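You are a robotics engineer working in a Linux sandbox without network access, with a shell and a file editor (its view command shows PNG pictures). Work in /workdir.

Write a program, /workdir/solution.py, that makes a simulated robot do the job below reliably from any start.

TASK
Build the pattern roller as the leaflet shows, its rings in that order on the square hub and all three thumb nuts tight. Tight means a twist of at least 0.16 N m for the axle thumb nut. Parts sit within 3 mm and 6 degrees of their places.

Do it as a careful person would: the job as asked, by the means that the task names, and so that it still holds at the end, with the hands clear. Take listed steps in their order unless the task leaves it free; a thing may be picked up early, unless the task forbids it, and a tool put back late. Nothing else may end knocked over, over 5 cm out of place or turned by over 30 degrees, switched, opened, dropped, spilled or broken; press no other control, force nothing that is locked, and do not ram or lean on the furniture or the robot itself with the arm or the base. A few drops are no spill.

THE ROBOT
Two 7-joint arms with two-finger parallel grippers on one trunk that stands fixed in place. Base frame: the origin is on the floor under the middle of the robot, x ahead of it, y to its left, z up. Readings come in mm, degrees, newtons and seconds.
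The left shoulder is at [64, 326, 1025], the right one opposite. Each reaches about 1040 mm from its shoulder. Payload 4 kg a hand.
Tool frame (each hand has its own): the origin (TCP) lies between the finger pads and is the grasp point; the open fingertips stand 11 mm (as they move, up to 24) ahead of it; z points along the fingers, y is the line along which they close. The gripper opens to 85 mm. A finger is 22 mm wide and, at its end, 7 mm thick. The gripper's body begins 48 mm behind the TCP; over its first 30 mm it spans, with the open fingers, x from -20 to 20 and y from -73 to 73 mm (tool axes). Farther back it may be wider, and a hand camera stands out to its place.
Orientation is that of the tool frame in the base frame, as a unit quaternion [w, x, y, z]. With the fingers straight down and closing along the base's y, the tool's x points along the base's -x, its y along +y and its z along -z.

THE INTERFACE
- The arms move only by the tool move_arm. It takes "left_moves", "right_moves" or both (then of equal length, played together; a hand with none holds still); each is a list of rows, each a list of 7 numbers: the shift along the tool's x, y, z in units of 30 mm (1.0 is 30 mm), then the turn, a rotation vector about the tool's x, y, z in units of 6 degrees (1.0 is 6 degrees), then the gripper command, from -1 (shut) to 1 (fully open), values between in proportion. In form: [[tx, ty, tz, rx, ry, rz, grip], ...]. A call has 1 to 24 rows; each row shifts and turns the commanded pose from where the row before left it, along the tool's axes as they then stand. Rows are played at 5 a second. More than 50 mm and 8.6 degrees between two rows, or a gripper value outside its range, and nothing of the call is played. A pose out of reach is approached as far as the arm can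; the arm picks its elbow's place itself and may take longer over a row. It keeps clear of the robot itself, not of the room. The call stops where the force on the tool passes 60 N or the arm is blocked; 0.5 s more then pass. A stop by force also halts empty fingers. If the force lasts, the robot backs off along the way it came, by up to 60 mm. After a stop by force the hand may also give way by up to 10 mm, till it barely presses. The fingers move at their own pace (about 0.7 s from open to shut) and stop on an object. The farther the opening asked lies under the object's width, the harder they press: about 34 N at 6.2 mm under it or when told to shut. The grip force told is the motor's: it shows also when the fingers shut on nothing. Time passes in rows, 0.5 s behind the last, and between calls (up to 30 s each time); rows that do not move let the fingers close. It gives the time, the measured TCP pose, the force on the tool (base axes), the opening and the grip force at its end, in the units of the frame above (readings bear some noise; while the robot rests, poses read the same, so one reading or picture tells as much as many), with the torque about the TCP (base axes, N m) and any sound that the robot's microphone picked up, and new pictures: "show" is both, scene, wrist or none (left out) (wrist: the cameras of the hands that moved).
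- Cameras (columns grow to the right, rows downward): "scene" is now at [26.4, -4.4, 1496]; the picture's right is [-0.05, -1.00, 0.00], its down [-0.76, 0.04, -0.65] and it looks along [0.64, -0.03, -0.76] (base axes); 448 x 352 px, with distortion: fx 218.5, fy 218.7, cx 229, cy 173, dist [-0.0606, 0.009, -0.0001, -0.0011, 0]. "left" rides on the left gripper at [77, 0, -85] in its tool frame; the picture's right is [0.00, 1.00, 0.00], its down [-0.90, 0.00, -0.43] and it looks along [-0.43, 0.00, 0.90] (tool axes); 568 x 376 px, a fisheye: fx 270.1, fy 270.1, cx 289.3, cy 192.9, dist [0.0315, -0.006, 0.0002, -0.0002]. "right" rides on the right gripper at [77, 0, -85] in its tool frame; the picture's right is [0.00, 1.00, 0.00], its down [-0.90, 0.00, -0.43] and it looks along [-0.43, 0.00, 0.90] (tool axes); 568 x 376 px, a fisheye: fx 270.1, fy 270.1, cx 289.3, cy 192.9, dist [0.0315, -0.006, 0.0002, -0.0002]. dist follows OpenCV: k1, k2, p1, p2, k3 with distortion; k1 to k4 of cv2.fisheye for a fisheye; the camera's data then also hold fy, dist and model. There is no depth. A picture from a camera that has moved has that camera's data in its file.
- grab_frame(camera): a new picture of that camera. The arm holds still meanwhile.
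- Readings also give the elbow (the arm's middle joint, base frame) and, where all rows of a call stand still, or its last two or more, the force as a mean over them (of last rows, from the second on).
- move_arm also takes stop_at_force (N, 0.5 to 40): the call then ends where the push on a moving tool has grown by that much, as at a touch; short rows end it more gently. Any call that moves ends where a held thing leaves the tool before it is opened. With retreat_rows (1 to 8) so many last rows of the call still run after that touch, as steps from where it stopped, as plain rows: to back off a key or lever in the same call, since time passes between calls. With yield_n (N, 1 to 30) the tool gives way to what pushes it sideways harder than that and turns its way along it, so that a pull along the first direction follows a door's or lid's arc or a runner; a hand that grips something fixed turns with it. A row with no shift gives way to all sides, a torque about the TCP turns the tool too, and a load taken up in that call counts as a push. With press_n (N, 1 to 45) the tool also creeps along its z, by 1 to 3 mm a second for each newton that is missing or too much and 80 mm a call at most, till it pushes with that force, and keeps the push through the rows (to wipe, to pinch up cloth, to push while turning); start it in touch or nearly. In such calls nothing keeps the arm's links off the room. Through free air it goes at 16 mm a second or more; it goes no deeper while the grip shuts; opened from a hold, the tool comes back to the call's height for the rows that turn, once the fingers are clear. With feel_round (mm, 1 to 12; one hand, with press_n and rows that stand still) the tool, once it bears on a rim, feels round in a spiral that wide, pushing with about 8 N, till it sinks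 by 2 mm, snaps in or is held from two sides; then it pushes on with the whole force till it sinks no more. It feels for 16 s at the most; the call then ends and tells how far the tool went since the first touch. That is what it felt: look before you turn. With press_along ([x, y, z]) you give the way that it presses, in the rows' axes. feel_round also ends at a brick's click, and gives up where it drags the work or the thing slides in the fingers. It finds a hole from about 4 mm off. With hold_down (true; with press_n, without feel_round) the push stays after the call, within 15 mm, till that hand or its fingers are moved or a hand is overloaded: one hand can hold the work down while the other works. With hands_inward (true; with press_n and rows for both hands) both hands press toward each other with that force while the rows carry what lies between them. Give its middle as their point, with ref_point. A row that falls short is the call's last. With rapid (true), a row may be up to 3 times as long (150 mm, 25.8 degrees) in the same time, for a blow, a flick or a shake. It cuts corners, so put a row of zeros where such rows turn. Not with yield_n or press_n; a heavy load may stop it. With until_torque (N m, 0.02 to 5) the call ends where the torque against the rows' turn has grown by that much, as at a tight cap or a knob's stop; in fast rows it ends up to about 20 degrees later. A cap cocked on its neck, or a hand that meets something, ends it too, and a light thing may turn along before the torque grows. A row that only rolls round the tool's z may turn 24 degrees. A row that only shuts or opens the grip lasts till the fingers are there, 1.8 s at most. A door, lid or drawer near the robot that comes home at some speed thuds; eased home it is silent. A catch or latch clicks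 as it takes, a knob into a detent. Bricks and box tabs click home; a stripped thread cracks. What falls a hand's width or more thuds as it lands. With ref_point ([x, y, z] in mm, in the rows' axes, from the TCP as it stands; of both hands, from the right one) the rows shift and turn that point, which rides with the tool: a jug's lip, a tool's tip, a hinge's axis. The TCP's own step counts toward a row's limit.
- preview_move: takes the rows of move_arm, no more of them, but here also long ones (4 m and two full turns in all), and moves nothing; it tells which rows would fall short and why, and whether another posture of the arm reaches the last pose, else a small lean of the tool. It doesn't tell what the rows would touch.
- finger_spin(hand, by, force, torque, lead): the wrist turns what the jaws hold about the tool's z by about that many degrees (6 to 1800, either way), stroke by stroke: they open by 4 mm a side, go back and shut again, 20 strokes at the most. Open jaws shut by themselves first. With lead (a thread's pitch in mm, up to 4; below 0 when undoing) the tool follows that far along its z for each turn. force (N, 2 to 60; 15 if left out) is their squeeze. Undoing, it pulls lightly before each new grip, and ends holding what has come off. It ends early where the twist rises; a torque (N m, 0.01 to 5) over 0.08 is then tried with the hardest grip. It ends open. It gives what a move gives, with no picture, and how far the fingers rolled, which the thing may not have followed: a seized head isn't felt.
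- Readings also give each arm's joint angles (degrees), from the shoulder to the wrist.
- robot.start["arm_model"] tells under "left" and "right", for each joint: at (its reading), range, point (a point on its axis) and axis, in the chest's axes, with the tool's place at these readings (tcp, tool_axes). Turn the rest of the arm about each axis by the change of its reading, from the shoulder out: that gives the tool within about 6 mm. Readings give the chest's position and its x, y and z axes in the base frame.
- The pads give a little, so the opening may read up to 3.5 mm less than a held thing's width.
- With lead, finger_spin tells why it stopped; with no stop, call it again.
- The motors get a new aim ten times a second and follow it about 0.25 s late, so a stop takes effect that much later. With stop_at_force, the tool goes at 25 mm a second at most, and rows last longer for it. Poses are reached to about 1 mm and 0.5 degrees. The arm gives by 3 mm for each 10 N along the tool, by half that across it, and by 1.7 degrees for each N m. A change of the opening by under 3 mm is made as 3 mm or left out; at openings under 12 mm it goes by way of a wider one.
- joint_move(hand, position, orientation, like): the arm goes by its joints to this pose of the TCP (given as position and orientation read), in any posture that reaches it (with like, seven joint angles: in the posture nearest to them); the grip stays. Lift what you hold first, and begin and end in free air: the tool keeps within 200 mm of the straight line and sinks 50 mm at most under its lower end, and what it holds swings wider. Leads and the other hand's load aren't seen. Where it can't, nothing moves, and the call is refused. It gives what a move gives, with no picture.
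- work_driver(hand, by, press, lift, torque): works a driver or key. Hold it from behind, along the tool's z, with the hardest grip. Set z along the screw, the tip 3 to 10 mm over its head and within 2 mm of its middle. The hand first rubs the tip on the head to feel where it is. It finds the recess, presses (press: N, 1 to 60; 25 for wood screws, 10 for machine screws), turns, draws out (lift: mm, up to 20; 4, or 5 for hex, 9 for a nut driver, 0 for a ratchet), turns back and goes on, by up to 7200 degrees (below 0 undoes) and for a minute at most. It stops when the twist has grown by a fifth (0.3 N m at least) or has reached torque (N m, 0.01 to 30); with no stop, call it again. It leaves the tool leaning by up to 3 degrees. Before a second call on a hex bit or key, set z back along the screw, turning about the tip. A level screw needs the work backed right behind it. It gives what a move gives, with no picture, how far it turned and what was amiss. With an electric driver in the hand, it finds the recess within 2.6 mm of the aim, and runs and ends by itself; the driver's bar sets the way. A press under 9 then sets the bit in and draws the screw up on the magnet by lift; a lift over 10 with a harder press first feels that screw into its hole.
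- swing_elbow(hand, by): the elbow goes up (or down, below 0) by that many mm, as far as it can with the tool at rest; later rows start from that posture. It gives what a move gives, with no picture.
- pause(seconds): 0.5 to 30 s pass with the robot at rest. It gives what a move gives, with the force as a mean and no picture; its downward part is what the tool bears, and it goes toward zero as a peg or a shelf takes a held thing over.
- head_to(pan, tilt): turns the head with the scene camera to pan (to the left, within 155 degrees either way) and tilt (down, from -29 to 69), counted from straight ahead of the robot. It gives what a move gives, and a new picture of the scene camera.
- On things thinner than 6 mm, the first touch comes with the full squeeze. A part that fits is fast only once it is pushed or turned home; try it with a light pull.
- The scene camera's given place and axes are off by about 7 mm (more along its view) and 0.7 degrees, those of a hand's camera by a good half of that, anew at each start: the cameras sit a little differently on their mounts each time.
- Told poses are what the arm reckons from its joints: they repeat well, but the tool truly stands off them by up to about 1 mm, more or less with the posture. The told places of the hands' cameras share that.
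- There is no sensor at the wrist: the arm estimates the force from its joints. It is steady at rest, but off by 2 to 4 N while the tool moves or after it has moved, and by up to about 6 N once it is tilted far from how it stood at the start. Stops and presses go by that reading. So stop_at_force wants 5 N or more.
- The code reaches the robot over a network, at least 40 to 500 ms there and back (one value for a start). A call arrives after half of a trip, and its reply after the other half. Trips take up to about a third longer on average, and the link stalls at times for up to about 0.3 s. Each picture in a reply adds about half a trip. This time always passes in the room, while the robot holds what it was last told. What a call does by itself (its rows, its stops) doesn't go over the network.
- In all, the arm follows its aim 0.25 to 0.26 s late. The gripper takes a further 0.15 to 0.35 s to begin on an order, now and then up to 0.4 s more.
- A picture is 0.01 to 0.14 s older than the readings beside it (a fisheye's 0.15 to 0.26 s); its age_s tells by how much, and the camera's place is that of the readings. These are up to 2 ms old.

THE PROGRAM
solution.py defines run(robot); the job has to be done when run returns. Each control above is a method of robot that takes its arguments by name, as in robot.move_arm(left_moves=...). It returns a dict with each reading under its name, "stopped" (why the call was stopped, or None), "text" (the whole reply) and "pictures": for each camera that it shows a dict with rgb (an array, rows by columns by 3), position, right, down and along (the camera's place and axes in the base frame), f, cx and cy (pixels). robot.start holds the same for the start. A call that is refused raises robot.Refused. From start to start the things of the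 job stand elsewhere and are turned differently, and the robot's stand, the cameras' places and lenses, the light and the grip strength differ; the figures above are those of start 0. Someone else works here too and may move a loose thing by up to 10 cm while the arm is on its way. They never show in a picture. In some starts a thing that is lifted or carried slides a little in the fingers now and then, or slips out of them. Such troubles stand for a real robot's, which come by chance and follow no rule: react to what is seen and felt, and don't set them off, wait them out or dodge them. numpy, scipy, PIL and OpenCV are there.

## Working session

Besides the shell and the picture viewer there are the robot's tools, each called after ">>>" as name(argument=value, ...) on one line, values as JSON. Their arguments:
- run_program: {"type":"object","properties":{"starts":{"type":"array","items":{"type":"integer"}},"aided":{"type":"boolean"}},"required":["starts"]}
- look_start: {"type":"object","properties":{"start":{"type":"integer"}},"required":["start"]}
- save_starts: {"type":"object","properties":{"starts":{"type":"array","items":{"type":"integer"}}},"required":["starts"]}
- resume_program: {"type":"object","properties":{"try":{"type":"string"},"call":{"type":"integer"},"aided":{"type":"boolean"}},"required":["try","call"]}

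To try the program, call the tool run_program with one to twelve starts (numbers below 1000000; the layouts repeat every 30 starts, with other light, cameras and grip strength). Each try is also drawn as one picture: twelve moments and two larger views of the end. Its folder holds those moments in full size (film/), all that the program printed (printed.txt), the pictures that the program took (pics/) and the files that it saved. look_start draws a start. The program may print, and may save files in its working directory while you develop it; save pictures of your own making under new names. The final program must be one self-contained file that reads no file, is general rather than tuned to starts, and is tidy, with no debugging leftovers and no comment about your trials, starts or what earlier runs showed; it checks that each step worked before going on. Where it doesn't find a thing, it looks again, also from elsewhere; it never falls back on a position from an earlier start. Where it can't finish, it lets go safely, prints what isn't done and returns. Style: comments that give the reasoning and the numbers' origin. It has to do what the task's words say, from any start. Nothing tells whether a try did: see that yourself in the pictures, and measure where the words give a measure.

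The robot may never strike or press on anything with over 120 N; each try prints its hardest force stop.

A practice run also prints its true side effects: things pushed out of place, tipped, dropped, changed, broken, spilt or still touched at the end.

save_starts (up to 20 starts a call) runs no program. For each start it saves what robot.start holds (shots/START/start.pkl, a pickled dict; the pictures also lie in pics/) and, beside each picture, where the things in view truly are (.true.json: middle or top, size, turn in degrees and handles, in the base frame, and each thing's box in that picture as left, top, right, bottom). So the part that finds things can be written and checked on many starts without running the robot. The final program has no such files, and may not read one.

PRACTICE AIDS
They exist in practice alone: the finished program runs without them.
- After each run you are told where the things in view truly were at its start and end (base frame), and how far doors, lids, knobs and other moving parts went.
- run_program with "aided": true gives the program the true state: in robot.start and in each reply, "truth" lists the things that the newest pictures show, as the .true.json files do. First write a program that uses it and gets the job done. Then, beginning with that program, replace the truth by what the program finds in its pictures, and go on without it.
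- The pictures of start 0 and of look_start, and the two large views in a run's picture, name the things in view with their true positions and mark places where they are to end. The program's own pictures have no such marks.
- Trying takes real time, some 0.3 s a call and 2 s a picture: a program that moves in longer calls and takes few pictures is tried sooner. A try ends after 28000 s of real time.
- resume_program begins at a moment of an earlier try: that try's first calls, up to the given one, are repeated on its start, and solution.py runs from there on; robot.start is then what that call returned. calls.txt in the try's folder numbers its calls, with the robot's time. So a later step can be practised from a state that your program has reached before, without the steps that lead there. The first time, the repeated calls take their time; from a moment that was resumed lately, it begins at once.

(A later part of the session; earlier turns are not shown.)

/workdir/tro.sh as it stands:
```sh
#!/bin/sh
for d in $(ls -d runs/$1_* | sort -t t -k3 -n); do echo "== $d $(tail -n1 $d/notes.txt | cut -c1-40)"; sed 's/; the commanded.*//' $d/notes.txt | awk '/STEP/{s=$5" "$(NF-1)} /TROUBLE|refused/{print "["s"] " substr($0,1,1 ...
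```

>>> run_program(starts=[66,69,71,77,79,84,85,87,88,91,94,95])

```text
start 66: the program ran to its end; ended at 1379 s after 436 calls; force stops 0; side effects: none; picture: runs/028_start66/film.png
truly, at the start (base frame, mm): pattern roller frame middle [702.0, 11.0, 803.0], turned -33.0 degrees; square hub middle [803.0, 284.0, 798.0], turned 46.0 degrees; leaf ring middle [585.0, 360.0, 760.0], turned 150.0 degrees; ring spacer middle [731.0, 272.0, 752.0], turned 96.0 degrees; flower ring middle [643.0, 271.0, 762.0], turned 66.0 degrees; ring spacer middle [677.0, 174.0, 752.0], turned -26.0 degrees; leaf ring middle [668.0, 373.0, 760.0], turned -89.0 degrees; flanged bush middle [554.0, 263.0, 758.0], turned 165.0 degrees; foam feed sleeve middle [768.0, 375.0, 790.0], turned -89.0 degrees; flanged bush middle [581.0, 198.0, 760.0], turned -89.0 degrees; tie sleeve middle [609.0, -266.0, 765.0], turned -179.0 degrees; tie sleeve middle [700.0, -176.0, 757.0], turned -147.0 degrees; roller handle middle [752.0, -362.0, 763.0], turned 100.0 degrees; top plate middle [731.0, -260.0, 759.0], turned -90.0 degrees; axle thumb nut middle [619.0, -365.0, 755.0], turned 135.0 degrees; axle thumb nut middle [624.0, -447.0, 755.0], turned -145.0 degrees
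truly, at the end (base frame, mm): pattern roller frame middle [611.0, 30.0, 803.0], turned -36.0 degrees; square hub middle [606.0, 73.0, 795.0], turned 55.0 degrees; leaf ring middle [606.0, 73.0, 829.0], turned 145.0 degrees; flower ring middle [606.0, 73.0, 795.0], turned 54.0 degrees; leaf ring middle [606.0, 73.0, 761.0], turned -126.0 degrees; foam feed sleeve middle [653.0, 39.0, 795.0], turned -105.0 degrees; flanged bush middle [653.0, 39.0, 834.0], turned -111.0 degrees; tie sleeve middle [591.0, 3.0, 828.0], turned -120.0 degrees; tie sleeve middle [592.0, 4.0, 762.0], turned -117.0 degrees; roller handle middle [561.0, -39.0, 794.0], turned -36.0 degrees; top plate middle [611.0, 30.0, 848.0], turned -37.0 degrees; axle thumb nut middle [653.0, 39.0, 858.0], turned 159.0 degrees; axle thumb nut middle [606.0, 73.0, 858.0], turned -93.0 degrees; axle thumb nut middle [592.0, 3.0, 858.0], turned 56.0 degrees; parts board middle [660.0, -320.0, 750.0], turned -90.0 degrees; parts board middle [674.0, 284.0, 752.0], turned -89.0 degrees
1371   misfit handle s0.71 dz 0.2 yaw -0.2
The roller is built and its three nuts are tight.

start 69: the program ran to its end; ended at 1363 s after 409 calls; force stops 0; side effects: none; picture: runs/028_start69/film.png
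truly, at the start (base frame, mm): pattern roller frame middle [644.0, -38.0, 803.0], turned -147.0 degrees; square hub middle [762.0, 246.0, 798.0], turned -114.0 degrees; leaf ring middle [557.0, 342.0, 760.0], turned -87.0 degrees; ring spacer middle [636.0, 278.0, 752.0], turned 179.0 degrees; flower ring middle [759.0, 153.0, 762.0], turned 174.0 degrees; ring spacer middle [649.0, 132.0, 752.0], turned -61.0 degrees; leaf ring middle [660.0, 365.0, 760.0], turned 54.0 degrees; flanged bush middle [573.0, 229.0, 758.0], turned 128.0 degrees; foam feed sleeve middle [749.0, 351.0, 790.0], turned -87.0 degrees; flanged bush middle [567.0, 169.0, 760.0], turned -87.0 degrees; tie sleeve middle [552.0, -147.0, 752.0], turned 6.0 degrees; tie sleeve middle [488.0, -234.0, 752.0], turned -83.0 degrees; roller handle middle [736.0, -430.0, 763.0], turned 52.0 degrees; top plate middle [733.0, -255.0, 759.0], turned -90.0 degrees; axle thumb nut middle [560.0, -379.0, 755.0], turned 23.0 degrees; axle thumb nut middle [549.0, -456.0, 749.0], turned -164.0 degrees
truly, at the end (base frame, mm): pattern roller frame middle [602.0, 40.0, 803.0], turned -32.0 degrees; square hub middle [595.0, 83.0, 795.0], turned -122.0 degrees; leaf ring middle [594.0, 83.0, 829.0], turned -122.0 degrees; flower ring middle [595.0, 83.0, 795.0], turned 148.0 degrees; leaf ring middle [595.0, 82.0, 761.0], turned -32.0 degrees; foam feed sleeve middle [644.0, 52.0, 795.0], turned -103.0 degrees; flanged bush middle [645.0, 52.0, 834.0], turned -103.0 degrees; tie sleeve middle [585.0, 12.0, 828.0], turned 164.0 degrees; tie sleeve middle [585.0, 13.0, 763.0], turned -60.0 degrees; roller handle middle [558.0, -32.0, 794.0], turned -31.0 degrees; top plate middle [602.0, 40.0, 848.0], turned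 -31.0 degrees; axle thumb nut middle [595.0, 83.0, 858.0], turned 78.0 degrees; axle thumb nut middle [585.0, 12.0, 858.0], turned -145.0 degrees; axle thumb nut middle [644.0, 52.0, 858.0], turned 108.0 degrees; parts board middle [662.0, -315.0, 750.0], turned -90.0 degrees; parts board middle [658.0, 259.0, 752.0], turned -87.0 degrees
1354   misfit handle s0.71 dz -0.1 yaw 0.2
The roller is built and its three nuts are tight.

start 71: the program ran to its end; ended at 1609 s after 450 calls; force stops 0; side effects: none; picture: runs/028_start71/film.png
truly, at the start (base frame, mm): pattern roller frame middle [711.0, 68.0, 803.0], turned 162.0 degrees; square hub middle [742.0, 383.0, 798.0], turned -59.0 degrees; leaf ring middle [556.0, 463.0, 760.0], turned 38.0 degrees; ring spacer middle [662.0, 365.0, 752.0], turned -90.0 degrees; flower ring middle [808.0, 260.0, 761.0], turned 123.0 degrees; ring spacer middle [680.0, 290.0, 752.0], turned 135.0 degrees; leaf ring middle [657.0, 453.0, 760.0], turned -90.0 degrees; flanged bush middle [513.0, 328.0, 755.0], turned -176.0 degrees; foam feed sleeve middle [757.0, 453.0, 790.0], turned -90.0 degrees; flanged bush middle [567.0, 280.0, 760.0], turned -90.0 degrees; tie sleeve middle [610.0, -164.0, 765.0], turned 85.0 degrees; tie sleeve middle [772.0, -75.0, 757.0], turned 152.0 degrees; roller handle middle [795.0, -285.0, 762.0], turned -125.0 degrees; top plate middle [748.0, -169.0, 759.0], turned -92.0 degrees; axle thumb nut middle [645.0, -247.0, 755.0], turned 145.0 degrees; axle thumb nut middle [605.0, -361.0, 752.0], turned 154.0 degrees
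truly, at the end (base frame, mm): pattern roller frame middle [625.0, 59.0, 803.0], turned -35.0 degrees; square hub middle [620.0, 102.0, 795.0], turned -124.0 degrees; leaf ring middle [620.0, 102.0, 829.0], turned -34.0 degrees; flower ring middle [620.0, 102.0, 795.0], turned 56.0 degrees; leaf ring middle [620.0, 102.0, 761.0], turned -124.0 degrees; foam feed sleeve middle [668.0, 70.0, 795.0], turned -129.0 degrees; flanged bush middle [668.0, 69.0, 834.0], turned -144.0 degrees; tie sleeve middle [607.0, 32.0, 828.0], turned 108.0 degrees; tie sleeve middle [606.0, 33.0, 762.0], turned 170.0 degrees; roller handle middle [577.0, -11.0, 794.0], turned -34.0 degrees; top plate middle [625.0, 60.0, 848.0], turned -35.0 degrees; axle thumb nut middle [667.0, 69.0, 858.0], turned 163.0 degrees; axle thumb nut middle [606.0, 33.0, 858.0], turned -140.0 degrees; axle thumb nut middle [620.0, 102.0, 858.0], turned -35.0 degrees; parts board middle [662.0, 365.0, 752.0], turned -90.0 degrees; parts board middle [675.0, -227.0, 750.0], turned -92.0 degrees
1597   misfit handle s0.68 dz -0.1 yaw 0.6
The roller is built and its three nuts are tight.

start 77: the program ran to its end; ended at 1421 s after 444 calls; force stops 0; side effects: none; picture: runs/028_start77/film.png
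truly, at the start (base frame, mm): pattern roller frame middle [687.0, -88.0, 803.0], turned 108.0 degrees; square hub middle [754.0, 255.0, 798.0], turned 160.0 degrees; leaf ring middle [611.0, 313.0, 760.0], turned -3.0 degrees; ring spacer middle [684.0, 246.0, 752.0], turned -91.0 degrees; flower ring middle [807.0, 141.0, 762.0], turned 176.0 degrees; ring spacer middle [701.0, 129.0, 752.0], turned -137.0 degrees; leaf ring middle [698.0, 358.0, 760.0], turned -76.0 degrees; flanged bush middle [791.0, 355.0, 758.0], turned 117.0 degrees; foam feed sleeve middle [905.0, 215.0, 782.0], turned 47.0 degrees; flanged bush middle [588.0, 162.0, 760.0], turned -91.0 degrees; tie sleeve middle [681.0, -345.0, 765.0], turned 33.0 degrees; tie sleeve middle [657.0, -440.0, 765.0], turned -19.0 degrees; roller handle middle [808.0, -354.0, 763.0], turned 66.0 degrees; top plate middle [749.0, -255.0, 759.0], turned -91.0 degrees; axle thumb nut middle [581.0, -357.0, 755.0], turned 12.0 degrees; axle thumb nut middle [529.0, -338.0, 751.0], turned 115.0 degrees
truly, at the end (base frame, mm): pattern roller frame middle [620.0, 7.0, 803.0], turned -32.0 degrees; square hub middle [613.0, 50.0, 795.0], turned 148.0 degrees; leaf ring middle [612.0, 50.0, 829.0], turned -32.0 degrees; flower ring middle [613.0, 49.0, 795.0], turned 148.0 degrees; leaf ring middle [613.0, 49.0, 761.0], turned -122.0 degrees; foam feed sleeve middle [663.0, 19.0, 795.0], turned 52.0 degrees; flanged bush middle [663.0, 19.0, 834.0], turned -128.0 degrees; tie sleeve middle [603.0, -20.0, 762.0], turned 72.0 degrees; tie sleeve middle [603.0, -21.0, 828.0], turned 36.0 degrees; roller handle middle [575.0, -65.0, 794.0], turned -32.0 degrees; top plate middle [621.0, 7.0, 848.0], turned -32.0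 degrees; axle thumb nut middle [662.0, 19.0, 858.0], turned 41.0 degrees; axle thumb nut middle [603.0, -21.0, 858.0], turned -172.0 degrees; axle thumb nut middle [613.0, 49.0, 858.0], turned 59.0 degrees; parts board middle [676.0, -313.0, 750.0], turned -91.0 degrees; parts board middle [685.0, 246.0, 752.0], turned -91.0 degrees
1413   misfit handle s0.73 dz 0.4 yaw -0.3
The roller is built and its three nuts are tight.

start 79: the program ran to its end; ended at 1413 s after 454 calls; force stops 0; side effects: none; picture: runs/028_start79/film.png
truly, at the start (base frame, mm): pattern roller frame middle [695.0, -65.0, 803.0], turned -176.0 degrees; square hub middle [933.0, 192.0, 754.0], turned -9.0 degrees; leaf ring middle [566.0, 270.0, 759.0], turned -2.0 degrees; ring spacer middle [648.0, 206.0, 752.0], turned 47.0 degrees; flower ring middle [737.0, 206.0, 762.0], turned 106.0 degrees; ring spacer middle [738.0, 94.0, 752.0], turned 88.0 degrees; leaf ring middle [707.0, 303.0, 760.0], turned -90.0 degrees; flanged bush middle [574.0, 178.0, 758.0], turned 20.0 degrees; foam feed sleeve middle [850.0, 319.0, 790.0], turned 4.0 degrees; flanged bush middle [617.0, 130.0, 760.0], turned -90.0 degrees; tie sleeve middle [827.0, -191.0, 752.0], turned -25.0 degrees; tie sleeve middle [654.0, -372.0, 765.0], turned 10.0 degrees; roller handle middle [739.0, -478.0, 763.0], turned 78.0 degrees; top plate middle [772.0, -299.0, 759.0], turned -87.0 degrees; axle thumb nut middle [735.0, -385.0, 755.0], turned 47.0 degrees; axle thumb nut middle [715.0, -223.0, 751.0], turned -166.0 degrees
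truly, at the end (base frame, mm): pattern roller frame middle [627.0, -26.0, 803.0], turned -33.0 degrees; square hub middle [620.0, 18.0, 795.0], turned 146.0 degrees; leaf ring middle [620.0, 17.0, 829.0], turned -124.0 degrees; flower ring middle [620.0, 18.0, 795.0], turned 56.0 degrees; leaf ring middle [620.0, 17.0, 761.0], turned -124.0 degrees; foam feed sleeve middle [670.0, -15.0, 795.0], turned -13.0 degrees; flanged bush middle [669.0, -15.0, 834.0], turned -43.0 degrees; tie sleeve middle [609.0, -53.0, 828.0], turned -154.0 degrees; tie sleeve middle [609.0, -52.0, 762.0], turned 38.0 degrees; roller handle middle [580.0, -97.0, 794.0], turned -33.0 degrees; top plate middle [628.0, -26.0, 848.0], turned -34.0 degrees; axle thumb nut middle [620.0, 17.0, 858.0], turned 84.0 degrees; axle thumb nut middle [609.0, -53.0, 858.0], turned 159.0 degrees; axle thumb nut middle [669.0, -15.0, 858.0], turned -95.0 degrees; parts board middle [704.0, -362.0, 750.0], turned -87.0 degrees; parts board middle [712.0, 215.0, 752.0], turned -90.0 degrees
1405   misfit handle s0.67 dz 0.4 yaw 0.5
The roller is built and its three nuts are tight.

start 84: the program ran to its end; ended at 1338 s after 407 calls; force stops 0; side effects: none; picture: runs/028_start84/film.png
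truly, at the start (base frame, mm): pattern roller frame middle [709.0, -88.0, 803.0], turned 62.0 degrees; square hub middle [732.0, 294.0, 798.0], turned -76.0 degrees; leaf ring middle [535.0, 322.0, 760.0], turned 140.0 degrees; ring spacer middle [637.0, 269.0, 752.0], turned 119.0 degrees; flower ring middle [783.0, 161.0, 762.0], turned -122.0 degrees; ring spacer middle [662.0, 180.0, 752.0], turned -90.0 degrees; leaf ring middle [697.0, 366.0, 760.0], turned -98.0 degrees; flanged bush middle [671.0, 125.0, 755.0], turned -180.0 degrees; foam feed sleeve middle [810.0, 401.0, 787.0], turned 134.0 degrees; flanged bush middle [567.0, 180.0, 760.0], turned -90.0 degrees; tie sleeve middle [645.0, -177.0, 752.0], turned 3.0 degrees; tie sleeve middle [546.0, -425.0, 765.0], turned -151.0 degrees; roller handle middle [695.0, -420.0, 763.0], turned -100.0 degrees; top plate middle [740.0, -266.0, 759.0], turned -87.0 degrees; axle thumb nut middle [633.0, -347.0, 755.0], turned 46.0 degrees; axle thumb nut middle [520.0, -322.0, 750.0], turned 115.0 degrees
truly, at the end (base frame, mm): pattern roller frame middle [614.0, 17.0, 803.0], turned -36.0 degrees; square hub middle [610.0, 61.0, 795.0], turned -126.0 degrees; leaf ring middle [610.0, 61.0, 829.0], turned 144.0 degrees; flower ring middle [610.0, 61.0, 795.0], turned -126.0 degrees; leaf ring middle [610.0, 60.0, 761.0], turned -126.0 degrees; foam feed sleeve middle [656.0, 26.0, 795.0], turned 97.0 degrees; flanged bush middle [656.0, 26.0, 834.0], turned -143.0 degrees; tie sleeve middle [594.0, -9.0, 828.0], turned -10.0 degrees; tie sleeve middle [595.0, -8.0, 762.0], turned -149.0 degrees; roller handle middle [563.0, -51.0, 794.0], turned -37.0 degrees; top plate middle [614.0, 18.0, 848.0],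 turned -37.0 degrees; axle thumb nut middle [656.0, 26.0, 858.0], turned 98.0 degrees; axle thumb nut middle [594.0, -9.0, 858.0], turned 3.0 degrees; axle thumb nut middle [609.0, 61.0, 858.0], turned 152.0 degrees; parts board middle [671.0, -330.0, 750.0], turned -87.0 degrees; parts board middle [662.0, 265.0, 752.0], turned -90.0 degrees
1330   misfit handle s0.68 dz 0.1 yaw 0.2
The roller is built and its three nuts are tight.

start 85: the program ran to its end; ended at 1563 s after 446 calls; force stops 0; side effects: none; picture: runs/028_start85/film.png
truly, at the start (base frame, mm): pattern roller frame middle [704.0, -149.0, 803.0], turned 116.0 degrees; square hub middle [816.0, 299.0, 790.0], turned 138.0 degrees; leaf ring middle [575.0, 241.0, 760.0], turned -91.0 degrees; ring spacer middle [707.0, 158.0, 752.0], turned 4.0 degrees; flower ring middle [726.0, 37.0, 762.0], turned -93.0 degrees; ring spacer middle [645.0, 40.0, 752.0], turned -115.0 degrees; leaf ring middle [728.0, 253.0, 760.0], turned 72.0 degrees; flanged bush middle [530.0, 60.0, 758.0], turned -166.0 degrees; foam feed sleeve middle [510.0, 165.0, 787.0], turned 87.0 degrees; flanged bush middle [574.0, 68.0, 760.0], turned -91.0 degrees; tie sleeve middle [763.0, -576.0, 752.0], turned -178.0 degrees; tie sleeve middle [679.0, -536.0, 765.0], turned 6.0 degrees; roller handle middle [714.0, -490.0, 763.0], turned -90.0 degrees; top plate middle [733.0, -355.0, 759.0], turned -90.0 degrees; axle thumb nut middle [510.0, -487.0, 749.0], turned -165.0 degrees; axle thumb nut middle [526.0, -557.0, 749.0], turned 129.0 degrees
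truly, at the end (base frame, mm): pattern roller frame middle [585.0, -74.0, 803.0], turned -35.0 degrees; leaf ring middle [579.0, -31.0, 829.0], turned -126.0 degrees; flower ring middle [579.0, -31.0, 795.0], turned -126.0 degrees; leaf ring middle [579.0, -31.0, 761.0], turned 54.0 degrees; foam feed sleeve middle [628.0, -64.0, 795.0], turned 56.0 degrees; flanged bush middle [628.0, -65.0, 834.0], turned -121.0 degrees; tie sleeve middle [566.0, -100.0, 828.0], turned 52.0 degrees; tie sleeve middle [567.0, -101.0, 762.0], turned 123.0 degrees; roller handle middle [536.0, -144.0, 794.0], turned -35.0 degrees; top plate middle [585.0, -74.0, 848.0], turned -36.0 degrees; axle thumb nut middle [566.0, -101.0, 858.0], turned -151.0 degrees; axle thumb nut middle [627.0, -64.0, 858.0], turned -132.0 degrees; axle thumb nut middle [580.0, -31.0, 858.0], turned -159.0 degrees; white work shorts middle [644.0, 471.0, 773.0], its own corners (two of the hem, then the upper outer ends) [[598.0, 481.0, 741.0], [607.0, 352.0, 741.0], [712.0, 352.0, 746.0], [737.0, 501.0, 742.0]], the middle of its top edge [664.0, 395.0, 741.0], 18% lying open; parts board middle [662.0, -415.0, 750.0], turned -90.0 degrees; parts board middle [670.0, 152.0, 752.0], turned -91.0 degrees
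1554   misfit handle s0.68 dz 0.4 yaw -0.1
The roller is built and its three nuts are tight.

start 87: the program ran to its end; ended at 1378 s after 418 calls; force stops 0; side effects: none; picture: runs/028_start87/film.png
truly, at the start (base frame, mm): pattern roller frame middle [667.0, 43.0, 803.0], turned 125.0 degrees; square hub middle [742.0, 337.0, 798.0], turned 127.0 degrees; leaf ring middle [565.0, 453.0, 760.0], turned -90.0 degrees; ring spacer middle [587.0, 369.0, 752.0], turned -155.0 degrees; flower ring middle [788.0, 240.0, 762.0], turned -49.0 degrees; ring spacer middle [669.0, 233.0, 751.0], turned -53.0 degrees; leaf ring middle [652.0, 463.0, 760.0], turned 155.0 degrees; flanged bush middle [510.0, 320.0, 755.0], turned -74.0 degrees; foam feed sleeve middle [797.0, 452.0, 790.0], turned -27.0 degrees; flanged bush middle [567.0, 280.0, 760.0], turned -90.0 degrees; tie sleeve middle [569.0, -266.0, 765.0], turned -45.0 degrees; tie sleeve middle [814.0, -120.0, 757.0], turned 42.0 degrees; roller handle middle [790.0, -268.0, 762.0], turned -153.0 degrees; top plate middle [720.0, -143.0, 759.0], turned -90.0 degrees; axle thumb nut middle [694.0, -228.0, 755.0], turned -12.0 degrees; axle thumb nut middle [514.0, -160.0, 755.0], turned 24.0 degrees
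truly, at the end (base frame, mm): pattern roller frame middle [612.0, 74.0, 803.0], turned -32.0 degrees; square hub middle [604.0, 117.0, 795.0], turned 57.0 degrees; leaf ring middle [604.0, 117.0, 829.0], turned -123.0 degrees; flower ring middle [605.0, 117.0, 795.0], turned -33.0 degrees; leaf ring middle [605.0, 117.0, 761.0], turned 147.0 degrees; foam feed sleeve middle [653.0, 86.0, 795.0], turned -53.0 degrees; flanged bush middle [654.0, 86.0, 834.0], turned -167.0 degrees; tie sleeve middle [594.0, 47.0, 828.0], turned -45.0 degrees; tie sleeve middle [594.0, 47.0, 762.0], turned 67.0 degrees; roller handle middle [566.0, 2.0, 794.0], turned -32.0 degrees; top plate middle [612.0, 75.0, 848.0], turned -33.0 degrees; axle thumb nut middle [653.0, 86.0, 858.0], turned 4.0 degrees; axle thumb nut middle [594.0, 46.0, 858.0], turned -20.0 degrees; axle thumb nut middle [604.0, 117.0, 858.0], turned 87.0 degrees; parts board middle [662.0, 365.0, 752.0], turned -90.0 degrees; parts board middle [649.0, -203.0, 750.0], turned -90.0 degrees
1370   misfit handle s0.70 dz -0.4 yaw -0.1
The roller is built and its three nuts are tight.

start 88: the program ran to its end; ended at 1524 s after 432 calls; force stops 0; side effects: none; picture: runs/028_start88/film.png
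truly, at the start (base frame, mm): pattern roller frame middle [732.0, -64.0, 803.0], turned 67.0 degrees; square hub middle [577.0, 251.0, 798.0], turned 131.0 degrees; leaf ring middle [513.0, 361.0, 758.0], turned -33.0 degrees; ring spacer middle [506.0, 213.0, 749.0], turned -22.0 degrees; flower ring middle [763.0, 235.0, 762.0], turned -51.0 degrees; ring spacer middle [593.0, 344.0, 752.0], turned 177.0 degrees; leaf ring middle [657.0, 353.0, 760.0], turned -90.0 degrees; flanged bush middle [682.0, 262.0, 758.0], turned -52.0 degrees; foam feed sleeve middle [815.0, 364.0, 788.0], turned 38.0 degrees; flanged bush middle [567.0, 180.0, 760.0], turned -90.0 degrees; tie sleeve middle [614.0, -398.0, 765.0], turned -83.0 degrees; tie sleeve middle [584.0, -186.0, 765.0], turned 124.0 degrees; roller handle middle [805.0, -421.0, 762.0], turned -65.0 degrees; top plate middle [736.0, -260.0, 759.0], turned -93.0 degrees; axle thumb nut middle [527.0, -248.0, 755.0], turned 65.0 degrees; axle thumb nut middle [669.0, -342.0, 755.0], turned -174.0 degrees
truly, at the end (base frame, mm): pattern roller frame middle [623.0, 33.0, 803.0], turned -33.0 degrees; square hub middle [617.0, 76.0, 795.0], turned 147.0 degrees; leaf ring middle [617.0, 76.0, 829.0], turned -123.0 degrees; flower ring middle [616.0, 76.0, 795.0], turned -33.0 degrees; leaf ring middle [617.0, 76.0, 761.0], turned -123.0 degrees; foam feed sleeve middle [666.0, 45.0, 795.0], turned 14.0 degrees; flanged bush middle [666.0, 44.0, 834.0], turned -89.0 degrees; tie sleeve middle [605.0, 7.0, 762.0], turned -4.0 degrees; tie sleeve middle [605.0, 7.0, 827.0], turned 170.0 degrees; roller handle middle [577.0, -38.0, 794.0], turned -32.0 degrees; top plate middle [624.0, 33.0, 848.0], turned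 -33.0 degrees; axle thumb nut middle [605.0, 6.0, 858.0], turned 35.0 degrees; axle thumb nut middle [665.0, 45.0, 858.0], turned -144.0 degrees; axle thumb nut middle [617.0, 77.0, 858.0], turned -126.0 degrees; parts board middle [661.0, -316.0, 750.0], turned -93.0 degrees; parts board middle [662.0, 265.0, 752.0], turned -90.0 degrees
1514   misfit handle s0.68 dz -0.4 yaw 0.9
The roller is built and its three nuts are tight.

start 91: the program ran to its end; ended at 1350 s after 443 calls; force stops 0; side effects: none; picture: runs/028_start91/film.png
truly, at the start (base frame, mm): pattern roller frame middle [700.0, 52.0, 803.0], turned 7.0 degrees; square hub middle [800.0, 353.0, 798.0], turned -13.0 degrees; leaf ring middle [583.0, 450.0, 760.0], turned -92.0 degrees; ring spacer middle [681.0, 322.0, 752.0], turned 99.0 degrees; flower ring middle [806.0, 268.0, 762.0], turned 160.0 degrees; ring spacer middle [677.0, 241.0, 752.0], turned 139.0 degrees; leaf ring middle [675.0, 446.0, 760.0], turned -92.0 degrees; flanged bush middle [530.0, 347.0, 756.0], turned 24.0 degrees; foam feed sleeve middle [775.0, 443.0, 790.0], turned -92.0 degrees; flanged bush middle [579.0, 277.0, 760.0], turned -92.0 degrees; tie sleeve middle [541.0, -257.0, 765.0], turned 130.0 degrees; tie sleeve middle [816.0, -85.0, 757.0], turned -68.0 degrees; roller handle middle [763.0, -310.0, 763.0], turned -47.0 degrees; top plate middle [733.0, -155.0, 759.0], turned -90.0 degrees; axle thumb nut middle [639.0, -338.0, 755.0], turned 110.0 degrees; axle thumb nut middle [620.0, -264.0, 755.0], turned 90.0 degrees
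truly, at the end (base frame, mm): pattern roller frame middle [646.0, 88.0, 803.0], turned -34.0 degrees; square hub middle [641.0, 132.0, 795.0], turned -34.0 degrees; leaf ring middle [641.0, 132.0, 829.0], turned -124.0 degrees; flower ring middle [641.0, 132.0, 795.0], turned 146.0 degrees; leaf ring middle [641.0, 131.0, 761.0], turned -125.0 degrees; foam feed sleeve middle [688.0, 99.0, 795.0], turned -127.0 degrees; flanged bush middle [689.0, 99.0, 834.0], turned -104.0 degrees; tie sleeve middle [628.0, 61.0, 828.0], turned -176.0 degrees; tie sleeve middle [628.0, 62.0, 762.0], turned -54.0 degrees; roller handle middle [599.0, 17.0, 794.0], turned -34.0 degrees; top plate middle [646.0, 89.0, 848.0], turned -34.0 degrees; axle thumb nut middle [640.0, 131.0, 858.0], turned 144.0 degrees; axle thumb nut middle [688.0, 99.0, 858.0], turned 110.0 degrees; axle thumb nut middle [628.0, 61.0, 858.0], turned 19.0 degrees; parts board middle [677.0, 358.0, 752.0], turned -92.0 degrees; parts board middle [662.0, -215.0, 750.0], turned -90.0 degrees
1343   misfit handle s0.70 dz -1.2 yaw 0.5
The roller is built and its three nuts are tight.

start 94: the program ran to its end; ended at 1235 s after 482 calls; force stops 0; side effects: none; picture: runs/028_start94/film.png
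truly, at the start (base frame, mm): pattern roller frame middle [679.0, 16.0, 803.0], turned 29.0 degrees; square hub middle [764.0, 257.0, 798.0], turned 76.0 degrees; leaf ring middle [546.0, 363.0, 760.0], turned -41.0 degrees; ring spacer middle [538.0, 145.0, 750.0], turned -90.0 degrees; flower ring middle [784.0, 146.0, 760.0], turned -91.0 degrees; ring spacer middle [634.0, 300.0, 752.0], turned 104.0 degrees; leaf ring middle [644.0, 369.0, 760.0], turned -90.0 degrees; flanged bush middle [577.0, 259.0, 758.0], turned -95.0 degrees; foam feed sleeve middle [784.0, 360.0, 790.0], turned -29.0 degrees; flanged bush middle [554.0, 196.0, 760.0], turned -90.0 degrees; tie sleeve middle [652.0, -374.0, 765.0], turned 78.0 degrees; tie sleeve middle [507.0, -386.0, 752.0], turned -84.0 degrees; roller handle middle [713.0, -396.0, 763.0], turned -176.0 degrees; top plate middle [755.0, -254.0, 759.0], turned -92.0 degrees; axle thumb nut middle [654.0, -310.0, 755.0], turned -158.0 degrees; axle thumb nut middle [570.0, -430.0, 755.0], turned -40.0 degrees
truly, at the end (base frame, mm): 
1190 TROUBLE there is no room to grip the nut
Stopped: there is no room to grip the nut. Not done: fit the nut on the tie post at 118.5 mm; tighten the three nuts; set the handle square

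start 95: the program ran to its end; ended at 1443 s after 406 calls; force stops 0; side effects: none; picture: runs/028_start95/film.png
truly, at the start (base frame, mm): pattern roller frame middle [706.0, -108.0, 803.0], turned 100.0 degrees; square hub middle [567.0, 70.0, 755.0], turned -170.0 degrees; leaf ring middle [533.0, 368.0, 760.0], turned 19.0 degrees; ring spacer middle [816.0, 268.0, 749.0], turned -10.0 degrees; flower ring middle [687.0, 241.0, 762.0], turned 139.0 degrees; ring spacer middle [670.0, 125.0, 749.0], turned 8.0 degrees; leaf ring middle [670.0, 345.0, 760.0], turned 100.0 degrees; flanged bush middle [550.0, 255.0, 758.0], turned -22.0 degrees; foam feed sleeve middle [757.0, 353.0, 790.0], turned -90.0 degrees; flanged bush middle [567.0, 180.0, 760.0], turned -90.0 degrees; tie sleeve middle [709.0, -352.0, 765.0], turned 93.0 degrees; tie sleeve middle [510.0, -373.0, 757.0], turned -32.0 degrees; roller handle middle [795.0, -442.0, 762.0], turned -106.0 degrees; top plate middle [754.0, -260.0, 759.0], turned -88.0 degrees; axle thumb nut middle [607.0, -235.0, 755.0], turned -118.0 degrees; axle thumb nut middle [641.0, -434.0, 755.0], turned -152.0 degrees
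truly, at the end (base frame, mm): pattern roller frame middle [647.0, 22.0, 803.0], turned -33.0 degrees; square hub middle [641.0, 65.0, 795.0], turned -118.0 degrees; leaf ring middle [641.0, 66.0, 829.0], turned -28.0 degrees; flower ring middle [641.0, 65.0, 795.0], turned 152.0 degrees; leaf ring middle [641.0, 66.0, 761.0], turned 61.0 degrees; foam feed sleeve middle [690.0, 34.0, 795.0], turned -121.0 degrees; flanged bush middle [690.0, 34.0, 834.0], turned -114.0 degrees; tie sleeve middle [630.0, -4.0, 762.0], turned 145.0 degrees; tie sleeve middle [630.0, -5.0, 828.0], turned 64.0 degrees; roller handle middle [602.0, -49.0, 794.0], turned -33.0 degrees; top plate middle [647.0, 23.0, 848.0], turned -33.0 degrees; axle thumb nut middle [640.0, 65.0, 858.0], turned -108.0 degrees; axle thumb nut middle [630.0, -5.0, 858.0], turned -62.0 degrees; axle thumb nut middle [689.0, 34.0, 858.0], turned 56.0 degrees; parts board middle [662.0, 265.0, 752.0], turned -90.0 degrees; parts board middle [685.0, -322.0, 750.0], turned -88.0 degrees
1434   misfit handle s0.66 dz -0.1 yaw 0.5
The roller is built and its three nuts are tight.
```

```bash
cd /workdir && ./tro.sh 028; ls runs | tail -14
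```

```text
== runs/028_start66 The roller is built and its three nuts a
== runs/028_start69 The roller is built and its three nuts a
== runs/028_start71 The roller is built and its three nuts a
[spacer 33] 329 TROUBLE the fingers didn't get round the spacer
== runs/028_start77 The roller is built and its three nuts a
== runs/028_start79 The roller is built and its three nuts a
== runs/028_start84 The roller is built and its three nuts a
== runs/028_start85 The roller is built and its three nuts a
[nut 118.5] 651 TROUBLE the right arm was stopped: stopped in row 1 (right hand): the held thing left the tool
== runs/028_start87 The roller is built and its three nuts a
== runs/028_start88 The roller is built and its three nuts a
[foam 13] 412 TROUBLE the foam is no longer where it was
== runs/028_start91 The roller is built and its three nuts a
== runs/028_start94 Stopped: there is no room to grip the nu
[sleeve 5] 141 TROUBLE the sleeve is no longer where it was
[nut 118.5] 799 TROUBLE the right arm was stopped: stopped in row 5 (right hand): the held thing left the tool
[nut 118.5] 847 TROUBLE there is no room to grip the nut
[nut 118.5] 910 TROUBLE there is no room to grip the nut
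[nut 118.5] 969 TROUBLE there is no room to grip the nut
[nut 118.5] 1046 TROUBLE there is no room to grip the nut
[nut 118.5] 1122 TROUBLE there is no room to grip the nut
[nut 118.5] 1190 TROUBLE there is no room to grip the nut
== runs/028_start95 The roller is built and its three nuts a
027_start59
027_start65
028_start66
028_start69
028_start71
028_start77
028_start79
028_start84
028_start85
028_start87
028_start88
028_start91
028_start94
028_start95
```

```bash
cd /workdir && tail -60 runs/028_start94/notes.txt; head -5 runs/028_start94/notes.txt; cat src/32_bench.py src/34_grips.py
```

```text
660   lower h104.8/105 off[0. 0.] F[-2.7  0.   2.2] 
665   frame s0.76 n1 [-0.2  0.  -0.3] 57.5
665   confirm 0.80 0.95 dz -0.2 yaw 0.6
665 STEP fit the nut on the foam axle at 118.5 mm
665  plan nut right cost 0.1 at [ 656. -310.  755.] tilt 0 pick az-27/l24 put az27/l24
670   look nut s0.96 moved 0.3 0.0
672   look nut s0.81 moved 0.2 0.0
676   grip True gap 27.3 40.6N F[-1.9 -0.7 -1.6] 
682   hand s0.61 [ 0.3  0.6 -0. ] [0.1 0.5 0. ]
682   frame s0.69 n1 [0.  0.2 0.6] 57.8
686   probe h127.0 F[-1.7 -0.8 -0.2]
692   lower h118.8/118.5 off[0. 0.] F[-1.9 -1.6 -0.8] 
697   frame s0.81 n1 [ 0.3 -0.1 -0.1] 57.7
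697   confirm 0.77 0.99 dz -0.6 yaw 0.0
697 STEP fit the nut on the ring axle at 118.5 mm
697  plan nut right cost 0.2 at [ 556. -307.  755.] tilt 0 pick az-0/l24 put az13/l24
703   look nut s0.96 moved 1.3 0.0
705   look nut s0.76 moved 0.2 0.0
709   grip True gap 27.6 41.1N F[-2.5  0.1 -1.4] 
714   hand s0.64 [-0.   0.4 -0.9] [ 0. -0.  0.]
717   down [-0.3  0.3 -1. ] F[-2.6  0.4 -1.3] 
719  plan nut right cost 0.0 at [ 640. -135.  747.] tilt 0 pick az9/l24 put az39/l24
722   look nut s0.89 moved 0.2 0.0
725   look nut s0.82 moved 0.4 0.0
729   grip True gap 27.6 40.9N F[-2.8 -0.3 -0.6] 
734   hand s0.61 [ 0.5  0.6 -0.3] [0.1 0.6 0.1]
734   frame s0.70 n1 [ 0.4 -0.  -0.8] 57.9
738   probe h127.4 F[-1.5 -1.5 -0.2]
742   lower h125.8/118.5 off[0. 0.] F[-3.9 -1.1 -2. ] stopped in row 8
746   lower h125.8/118.5 off[0.9 0. ] F[-3.8 -0.2 -0.9] stopped in row 7
749   lower h125.6/118.5 off[0.5 0.8] F[-3.8 -0.3 -2.4] stopped in row 8
753   lower h126.2/118.5 off[-0.4  0.8] F[-2.7 -0.4 -1.1] stopped in row 8
758   lower h118.6/118.5 off[-0.9  0. ] F[-2.3 -0.1  0.5] 
762   frame s0.80 n1 [-0.2  0.3  0.5] 57.9
762   confirm 0.80 0.99 dz -0.2 yaw 0.0
762 STEP fit the nut on the tie post at 118.5 mm
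762  plan nut right cost 0.4 at [ 571. -430.  755.] tilt 0 pick az1/l24 put az13/l24
768   look nut s0.95 moved 0.4 0.0
771   look nut s0.79 moved 0.1 0.0
775   grip True gap 27.3 40.9N F[-1.6 -0.8 -1.1] 
781   hand s0.66 [ 0.1  0.4 -0.3] [0.1 0.2 0. ]
783   down [ 0.6 -0.3 -0.2] F[-3.6 -1.3  0.5] 
786  plan nut right cost 0.0 at [ 641. -135.  747.] tilt 0 pick az20/l24 put az20/l24
789   look nut s0.91 moved 0.2 0.0
792   look nut s0.82 moved 0.2 0.0
795   grip True gap 27.3 41.1N F[-1.5 -0.1 -0.6] 
799 TROUBLE the right arm was stopped: stopped in row 5 (right hand): the held thing left the tool; the commanded pose is now the measured one
847 stock 0.52 nut67
847 TROUBLE there is no room to grip the nut
910 stock 0.59 nut69
910 TROUBLE there is no room to grip the nut
969 stock 0.51 nut66
969 TROUBLE there is no room to grip the nut
1046 stock 0.55 nut63
1046 TROUBLE there is no room to grip the nut
1122 stock 0.56 nut68
1122 TROUBLE there is no room to grip the nut
1190 stock 0.54 nut65
1190 TROUBLE there is no room to grip the nut
Stopped: there is no room to grip the nut. Not done: fit the nut on the tie post at 118.5 mm; tighten the three nuts; set the handle square
0 STEP stand the frame where both arms reach it
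59 stock 0.71 foa79 lea80 lea79 flo77 sle83 sle76 pla83 han71 nut88 nut80 nut69 spa88 spa68 bus58 bus58 hub88
59  plan frame left cost 0.3 at [681.  16. 803.] tilt 0 pick az29/l35 put az-30/l35
103   look frame s0.84 moved 2.2 0.0
105   look frame s0.82 moved 0.4 0.3


# ---------------------------------------------------------------- what is known of the bench

# Camera places, azimuths and leans of the left hand for a look over its half of the table; the right one mirrors them.
SURVEY = (((600, 470, 1030), 15, 35), ((740, 400, 1030), 0, 40), ((760, 200, 1030), -20, 35),
          ((660, 40, 1030), -45, 35), ((520, 120, 1020), -10, 50), ((560, 260, 1020), -55, 55),
          ((570, 330, 1080), 0, 30))


class Bench:
    """The boards, the loose parts, and the frame with what has been fitted to it."""

    def __init__(self):
        self.boards, self.leaflet, self.frame = [], None, None
        self.loose, self.fitted = [], []
        self.built = KINDS["frame"]
        self.failed_grips, self.taken_ground = [], []

    def add(self, part):
        """Notes a part as fitted (its pose is on the frame), and makes one shape of all that is built."""
        self.fitted.append(part)
        # The handle has play on its post, and the nuts move down theirs: these can't serve to find the frame.
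        solids = [solid.moved(part.pose) for part in self.fitted for solid in part.kind.shape.solids
                  if part.kind.name not in ("handle", "nut")]
        self.built = Kind("frame", 1, (ANY,) * 3, (0,), 1, False, Shape(*SHAPES["frame"].solids, *solids))

    def placed(self, *names):
        """The fitted parts of these kinds, at their poses in the room."""
        return [Part(part.kind, self.frame.pose @ part.pose) for part in self.fitted if part.kind.name in names]

    def parts(self):
        return self.loose + [self.frame] + self.placed(*KINDS)

    def obstacles(self, but):
        """Points on everything that a hand could meet, but this part."""
        points = [part.skin for part in self.parts() if part is not but]
        for board, fixtures in zip(self.boards, FIXTURES):
            points += [apply(board, fixtures.skin), apply(board, SHAPES["board"].points)]
        # The leaflet is 410 mm wide and leans back.
        across, up = np.meshgrid(np.arange(-216, 217, 12.0), np.arange(0, 330, 12.0))
        points.append(apply(self.leaflet, np.dstack([0.2 * up - 5, across, up]).reshape(-1, 3)))
        return np.vstack(points)

    def tops(self, but, grown=18):
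        """A map of the greatest height within so many millimetres of each cell."""
        points, tops = self.obstacles(but), np.full(MAP_SIZE, BOARD, np.float32)
        np.maximum.at(tops, map_cells(points), points[:, 2])
        return cv2.dilate(tops, disc(2 * grown + 1))

    @property
    def middle(self):
        """The point between the boards. The table ends 178 mm before it and 470 mm to its right."""
        return (self.boards[0][:2, 3] + self.boards[1][:2, 3]) / 2

    @property
    def edge(self):
        return self.middle[0] - 178

    @property
    def cells(self):
        """All places on the table where a part may lie."""
        return table_cells(self.boards, self.middle + [80, 60], (260, 530), 4.0)

    def resting_places(self, part, turns, xs, ys, outline, room_wanted):
        """For each turn of the part: its poses on level, free ground with its middle on a grid, and how cramped each is.

        outline holds the points, in the part's frame, that need the room.
        """
        shape, spots = part.kind.shape, np.dstack(np.meshgrid(xs, ys, [0.0])).reshape(-1, 1, 3)
        bare = (self.tops(part, 0) < BOARD + 2).astype(np.uint8)
        bare[map_cells(np.reshape(self.taken_ground, (-1, 3)))] = 0
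        rooms = cv2.distanceTransform(bare, cv2.DIST_L2, 5)
        for R in turns:
            feet = spots + (shape.corners - shape.middle) @ R.T
            low, high = ground(self.boards, feet, -8).min(1), ground(self.boards, feet, 8).max(1)
            room = lookup(rooms, spots + (outline - shape.middle) @ R.T).min(1)
            places = np.tile(pose(R=R), (len(spots), 1, 1))
            places[:, :3, 3] = spots[:, 0] - R @ shape.middle + np.outer(low - feet[0, :, 2].min(), EZ)
            # Beyond the boards there is a cloth on one side, and the table's end on the other.
            free = (feet[..., 0].min(1) > self.edge + 20) & (np.abs(feet[..., 1] - self.middle[1]).max(1) < 400)
            free &= (low == high) & (room > 12)
            yield places[free], 3 * np.maximum(0, 1 - room[free] / room_wanted) ** 2


# ---------------------------------------------------------------- choosing a grip

# The fingers come down on a part, and let go of it, this much wider than it is.
PLAY = 11


@lru_cache(None)
def hand_faces(gap):
    """All faces of the hand in one table. Only the pads are known to the millimetre: the rest is grown."""
    solids = hand_solids(gap)
    grown = [0, 0] + [1] * 8 + [3] * (len(solids) - 10)
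    return (np.vstack([s.normals for s in solids]).T, np.concatenate([s.offsets + g for s, g in zip(solids, grown)]),
            np.cumsum([0] + [len(s.normals) for s in solids[:-1]]), np.vstack([s.corners for s in solids]),
            np.concatenate([[g] * len(s.corners) for s, g in zip(solids, grown)]))


def clearance(tool, width, points, boards=()):
    """How near the hand, open or round a thing of this width, comes to the points; 0 if it meets the ground."""
    local = apply(inv(tool), points)
    local = local[(np.abs(local - [20, 0, -160]) < [95, 88, 195]).all(1)]
    nearest = 10.0
    for gap in (round(width) + 3, round(width) + PLAY):
        normals, offsets, firsts, corners, grown = hand_faces(gap)
        corners = apply(tool, corners)
        if boards and (corners[:, 2] - 2 * grown - ground(boards, corners, 1.5)).min() < 0.8:
            return 0.0
        nearest = np.maximum.reduceat(local @ normals - offsets, firsts, axis=1).min(initial=nearest)
    return nearest


ALL_ROUND, SQUARELY = range(0, 360, 15), range(0, 360, 90)
# Below 0 the camera is on the hand's low side. From both ends of a part, these go all the way round.
LEANS = (-75, -60, -45, -30, -15, 0, 12, 24, 35, 45, 55, 64, 72, 90)


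def upward(tools):
    """The direction in the plane of the pads that is nearest to straight up."""
    closing = tools[..., :3, 1]
    up = EZ - closing[..., 2:] * closing
    return up / (np.linalg.norm(up, axis=-1, keepdims=True) + 1e-9)


class Hold:
    """Where a part may be held: faces this far apart that run from z0 to z1 along the z of place.

    Without azimuths it is round. below is how far the fingertips may reach past z0. lean is the best
    angle between fingers and bore: at 35 degrees the camera looks along it and the posts pass in front of the palm.
    """

    def __init__(self, name, width, z0, z1, azimuths=None, lean=35, place=np.eye(4), below=-2):
        self.name, self.width, self.z0, self.z1 = name, width, z0, z1
        self.azimuths, self.lean, self.place, self.below = azimuths, lean, place, below

    @cached_property
    def tools(self):
        """Tool poses in the hold's frame that keep the hand off the rest of the part."""
        found, length, skin = [], self.z1 - self.z0, apply(inv(self.place), SHAPES[self.name].skin)
        for lean in LEANS:
            # The axis enters the pad at its tip; the more the hand leans, the nearer to its low corner.
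            entry = np.array([-9.5 * np.clip(lean / 24, -1, 1), 0, tip_ahead(self.width) - max(0, abs(lean) - 45) / 4])
            for height in np.linspace(-self.below, 0.55 * length, 1 if length < 15 else 4):
                tool = shift(z=self.z0 + height) @ pose(R=leaning(0, lean)) @ shift(*-entry)
                for end in (np.eye(4), shift(z=self.z0 + self.z1) @ spin(180, EX)):
                    for azimuth in self.azimuths or [0]:
                        turned = end @ spin(azimuth) @ tool
                        if clearance(turned, self.width, skin) > 0.8:
                            found += [turned] if self.azimuths else [spin(a) @ turned for a in ALL_ROUND]
        return np.array(found)

    def grips(self, part):
        """Tool poses in the part's frame. Round holds are turned so that some of them close exactly level."""
        twist = 0 if self.azimuths else heading((part.pose @ self.place)[2, :3])
        return self.place @ spin(twist) @ self.tools

    def backed_off(self, part, grips, boards):
        """The grips, each drawn up between the pads as far as it takes to keep the hand 1.2 mm off the ground."""
        tools, lift = part.pose @ grips, 0.0
        for gap in (round(self.width) + 3, round(self.width) + PLAY):
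            corners, grown = hand_faces(gap)[3:]
            corners = corners @ tools[:, :3, :3].swapaxes(1, 2) + tools[:, None, :3, 3]
            lift = np.maximum(lift, (ground(boards, corners, 2.0) + 1.2 + 2 * grown - corners[..., 2]).max(1))
        up = upward(tools)
        tools[:, :3, 3] += up * (lift / np.maximum(up[:, 2], 0.1))[:, None]
        return inv(part.pose) @ tools

    def costs(self, grips, fitting):
        """Low for grips with much of the faces well within the pads, and with a good lean if the part is to be fitted."""
        line = apply(self.place, np.outer(np.arange(self.z0 + 0.5, self.z1), EZ))
        x, _, z = np.moveaxis((line - grips[:, None, :3, 3]) @ grips[:, :3, :3], -1, 0)
        back = tip_ahead(self.width) - z
        # A round part is touched along one line only; flat faces reach to both sides of it.
        depth = np.minimum(11 - np.abs(x), np.minimum(back, 37.5 - back)) + (5 if self.azimuths else 0)
        contact = np.clip(depth / 3, 0, 1).sum(1)
        lean = np.degrees(np.arctan(-grips[:, 2, 0] / (grips[:, 2, 2] + 1e-9)))
        # Held by its grip with its bore toward the hand's back, the handle leaves bore and frame out of the picture.
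        blind = np.sum(grips[:, :2, 3] * grips[:, :2, 0], 1) > 40
        awkward = ((lean - self.lean) / 30) ** 2 + 8 * grips[:, 2, 1] ** 2 + 20 * blind
        cost = 2 * np.maximum(0, 1 - contact / min(14, len(line) - 3)) + awkward * (1 if fitting else 0.1)
        return np.where(contact > 2.5, cost, np.inf)


HOLDS = (
    # The frame's weight hangs to one side of its square post: the pads bear that only if they close that way.
    Hold("frame", 11.6, 60, 100, (90, 270), 25),
    Hold("sleeve", 26, 0, 35), Hold("bush", 17.8, 8, 21), Hold("bush", 28, 0, 8), Hold("hub", 20, 40, 100, SQUARELY),
    Hold("leaf", 57, 0, 24), Hold("flower", 57, 0, 28), Hold("spacer", 44, 0, 8), Hold("foam", 55, 38, 62),
    Hold("handle", 26, 0, 30, (0, 180)), Hold("handle", 29, 55, 90, lean=12, place=ALONG_HANDLE),
    Hold("plate", 28, 0, 6, (0, 180), 0, shift(22), below=5), Hold("nut", 27.4, 4.5, 14, lean=24, below=2.5))


class Plan:
    """Which arm takes a part, how, and in which of the allowed poses it leaves it."""

    def __init__(self, arm, hold, ideal, goal, cost):
        self.arm, self.hold, self.ideal, self.goal, self.cost = arm, hold, ideal, goal, cost

    def tool(self, part, boards):
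        """Where the hand must be to grip the part as it is now known to lie."""
        return part.pose @ self.hold.backed_off(part, self.ideal[None], boards)[0]


def best_plan(bench, arms, part, goals, fitting):
    """The easiest grip that has room both where the part lies and at one of the goals (pose, cost).

    Where there is none, the plan has no arm and an infinite cost.
    """
    places = np.reshape([place for place, _ in goals], (-1, 4, 4))
    extra = np.array([cost for _, cost in goals])
    points, known, best = bench.obstacles(part), {}, Plan(None, None, None, None, 14.0)

    def crowding(tool, width):
        key = (width, *np.round(tool[:3, 1:].ravel() * np.tile([50, 50, 2], 3)))
        if key not in known:
            room = clearance(tool, width, points, bench.boards)
            known[key] = np.inf if room < 0.8 else 2 * (max(0.0, 8 - room) / 7) ** 2
        return known[key]

    for arm, hold in ((arm, hold) for hold in HOLDS if hold.name == part.kind.name for arm in arms):
        ideal = hold.grips(part)
        ideal = ideal[np.isfinite(arm.strain(part.pose @ ideal)) & (np.abs((part.pose @ ideal)[:, 2, 1]) < 0.75)]
        grips = hold.backed_off(part, ideal, bench.boards)
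        taking, leaving = part.pose @ grips, places[:, None] @ grips
        again = sum(3.0 * (np.abs(taking - tool)[:, :3] < [0.4, 0.4, 0.4, 15]).all((1, 2))
                    for tool in bench.failed_grips)
        totals = hold.costs(grips, fitting) + again + arm.strain(taking) + arm.strain(leaving) + extra[:, None]
        # A hand that closes askew, at either end, comes near the ground and has to be slid off sideways.
        totals += 5 * (taking[:, 2, 1] ** 2 + leaving[..., 2, 1] ** 2)
        for goal, k in zip(*np.unravel_index(np.argsort(totals, axis=None), totals.shape)):
            if totals[goal, k] >= best.cost:
                break
            cost = totals[goal, k] + crowding(taking[k], hold.width)
            if cost < best.cost:
                cost += crowding(leaving[goal, k], hold.width)
            if cost < best.cost:
                best = Plan(arm, hold, ideal[k], places[goal], cost)
    return best if best.arm else Plan(None, None, None, None, np.inf)
```

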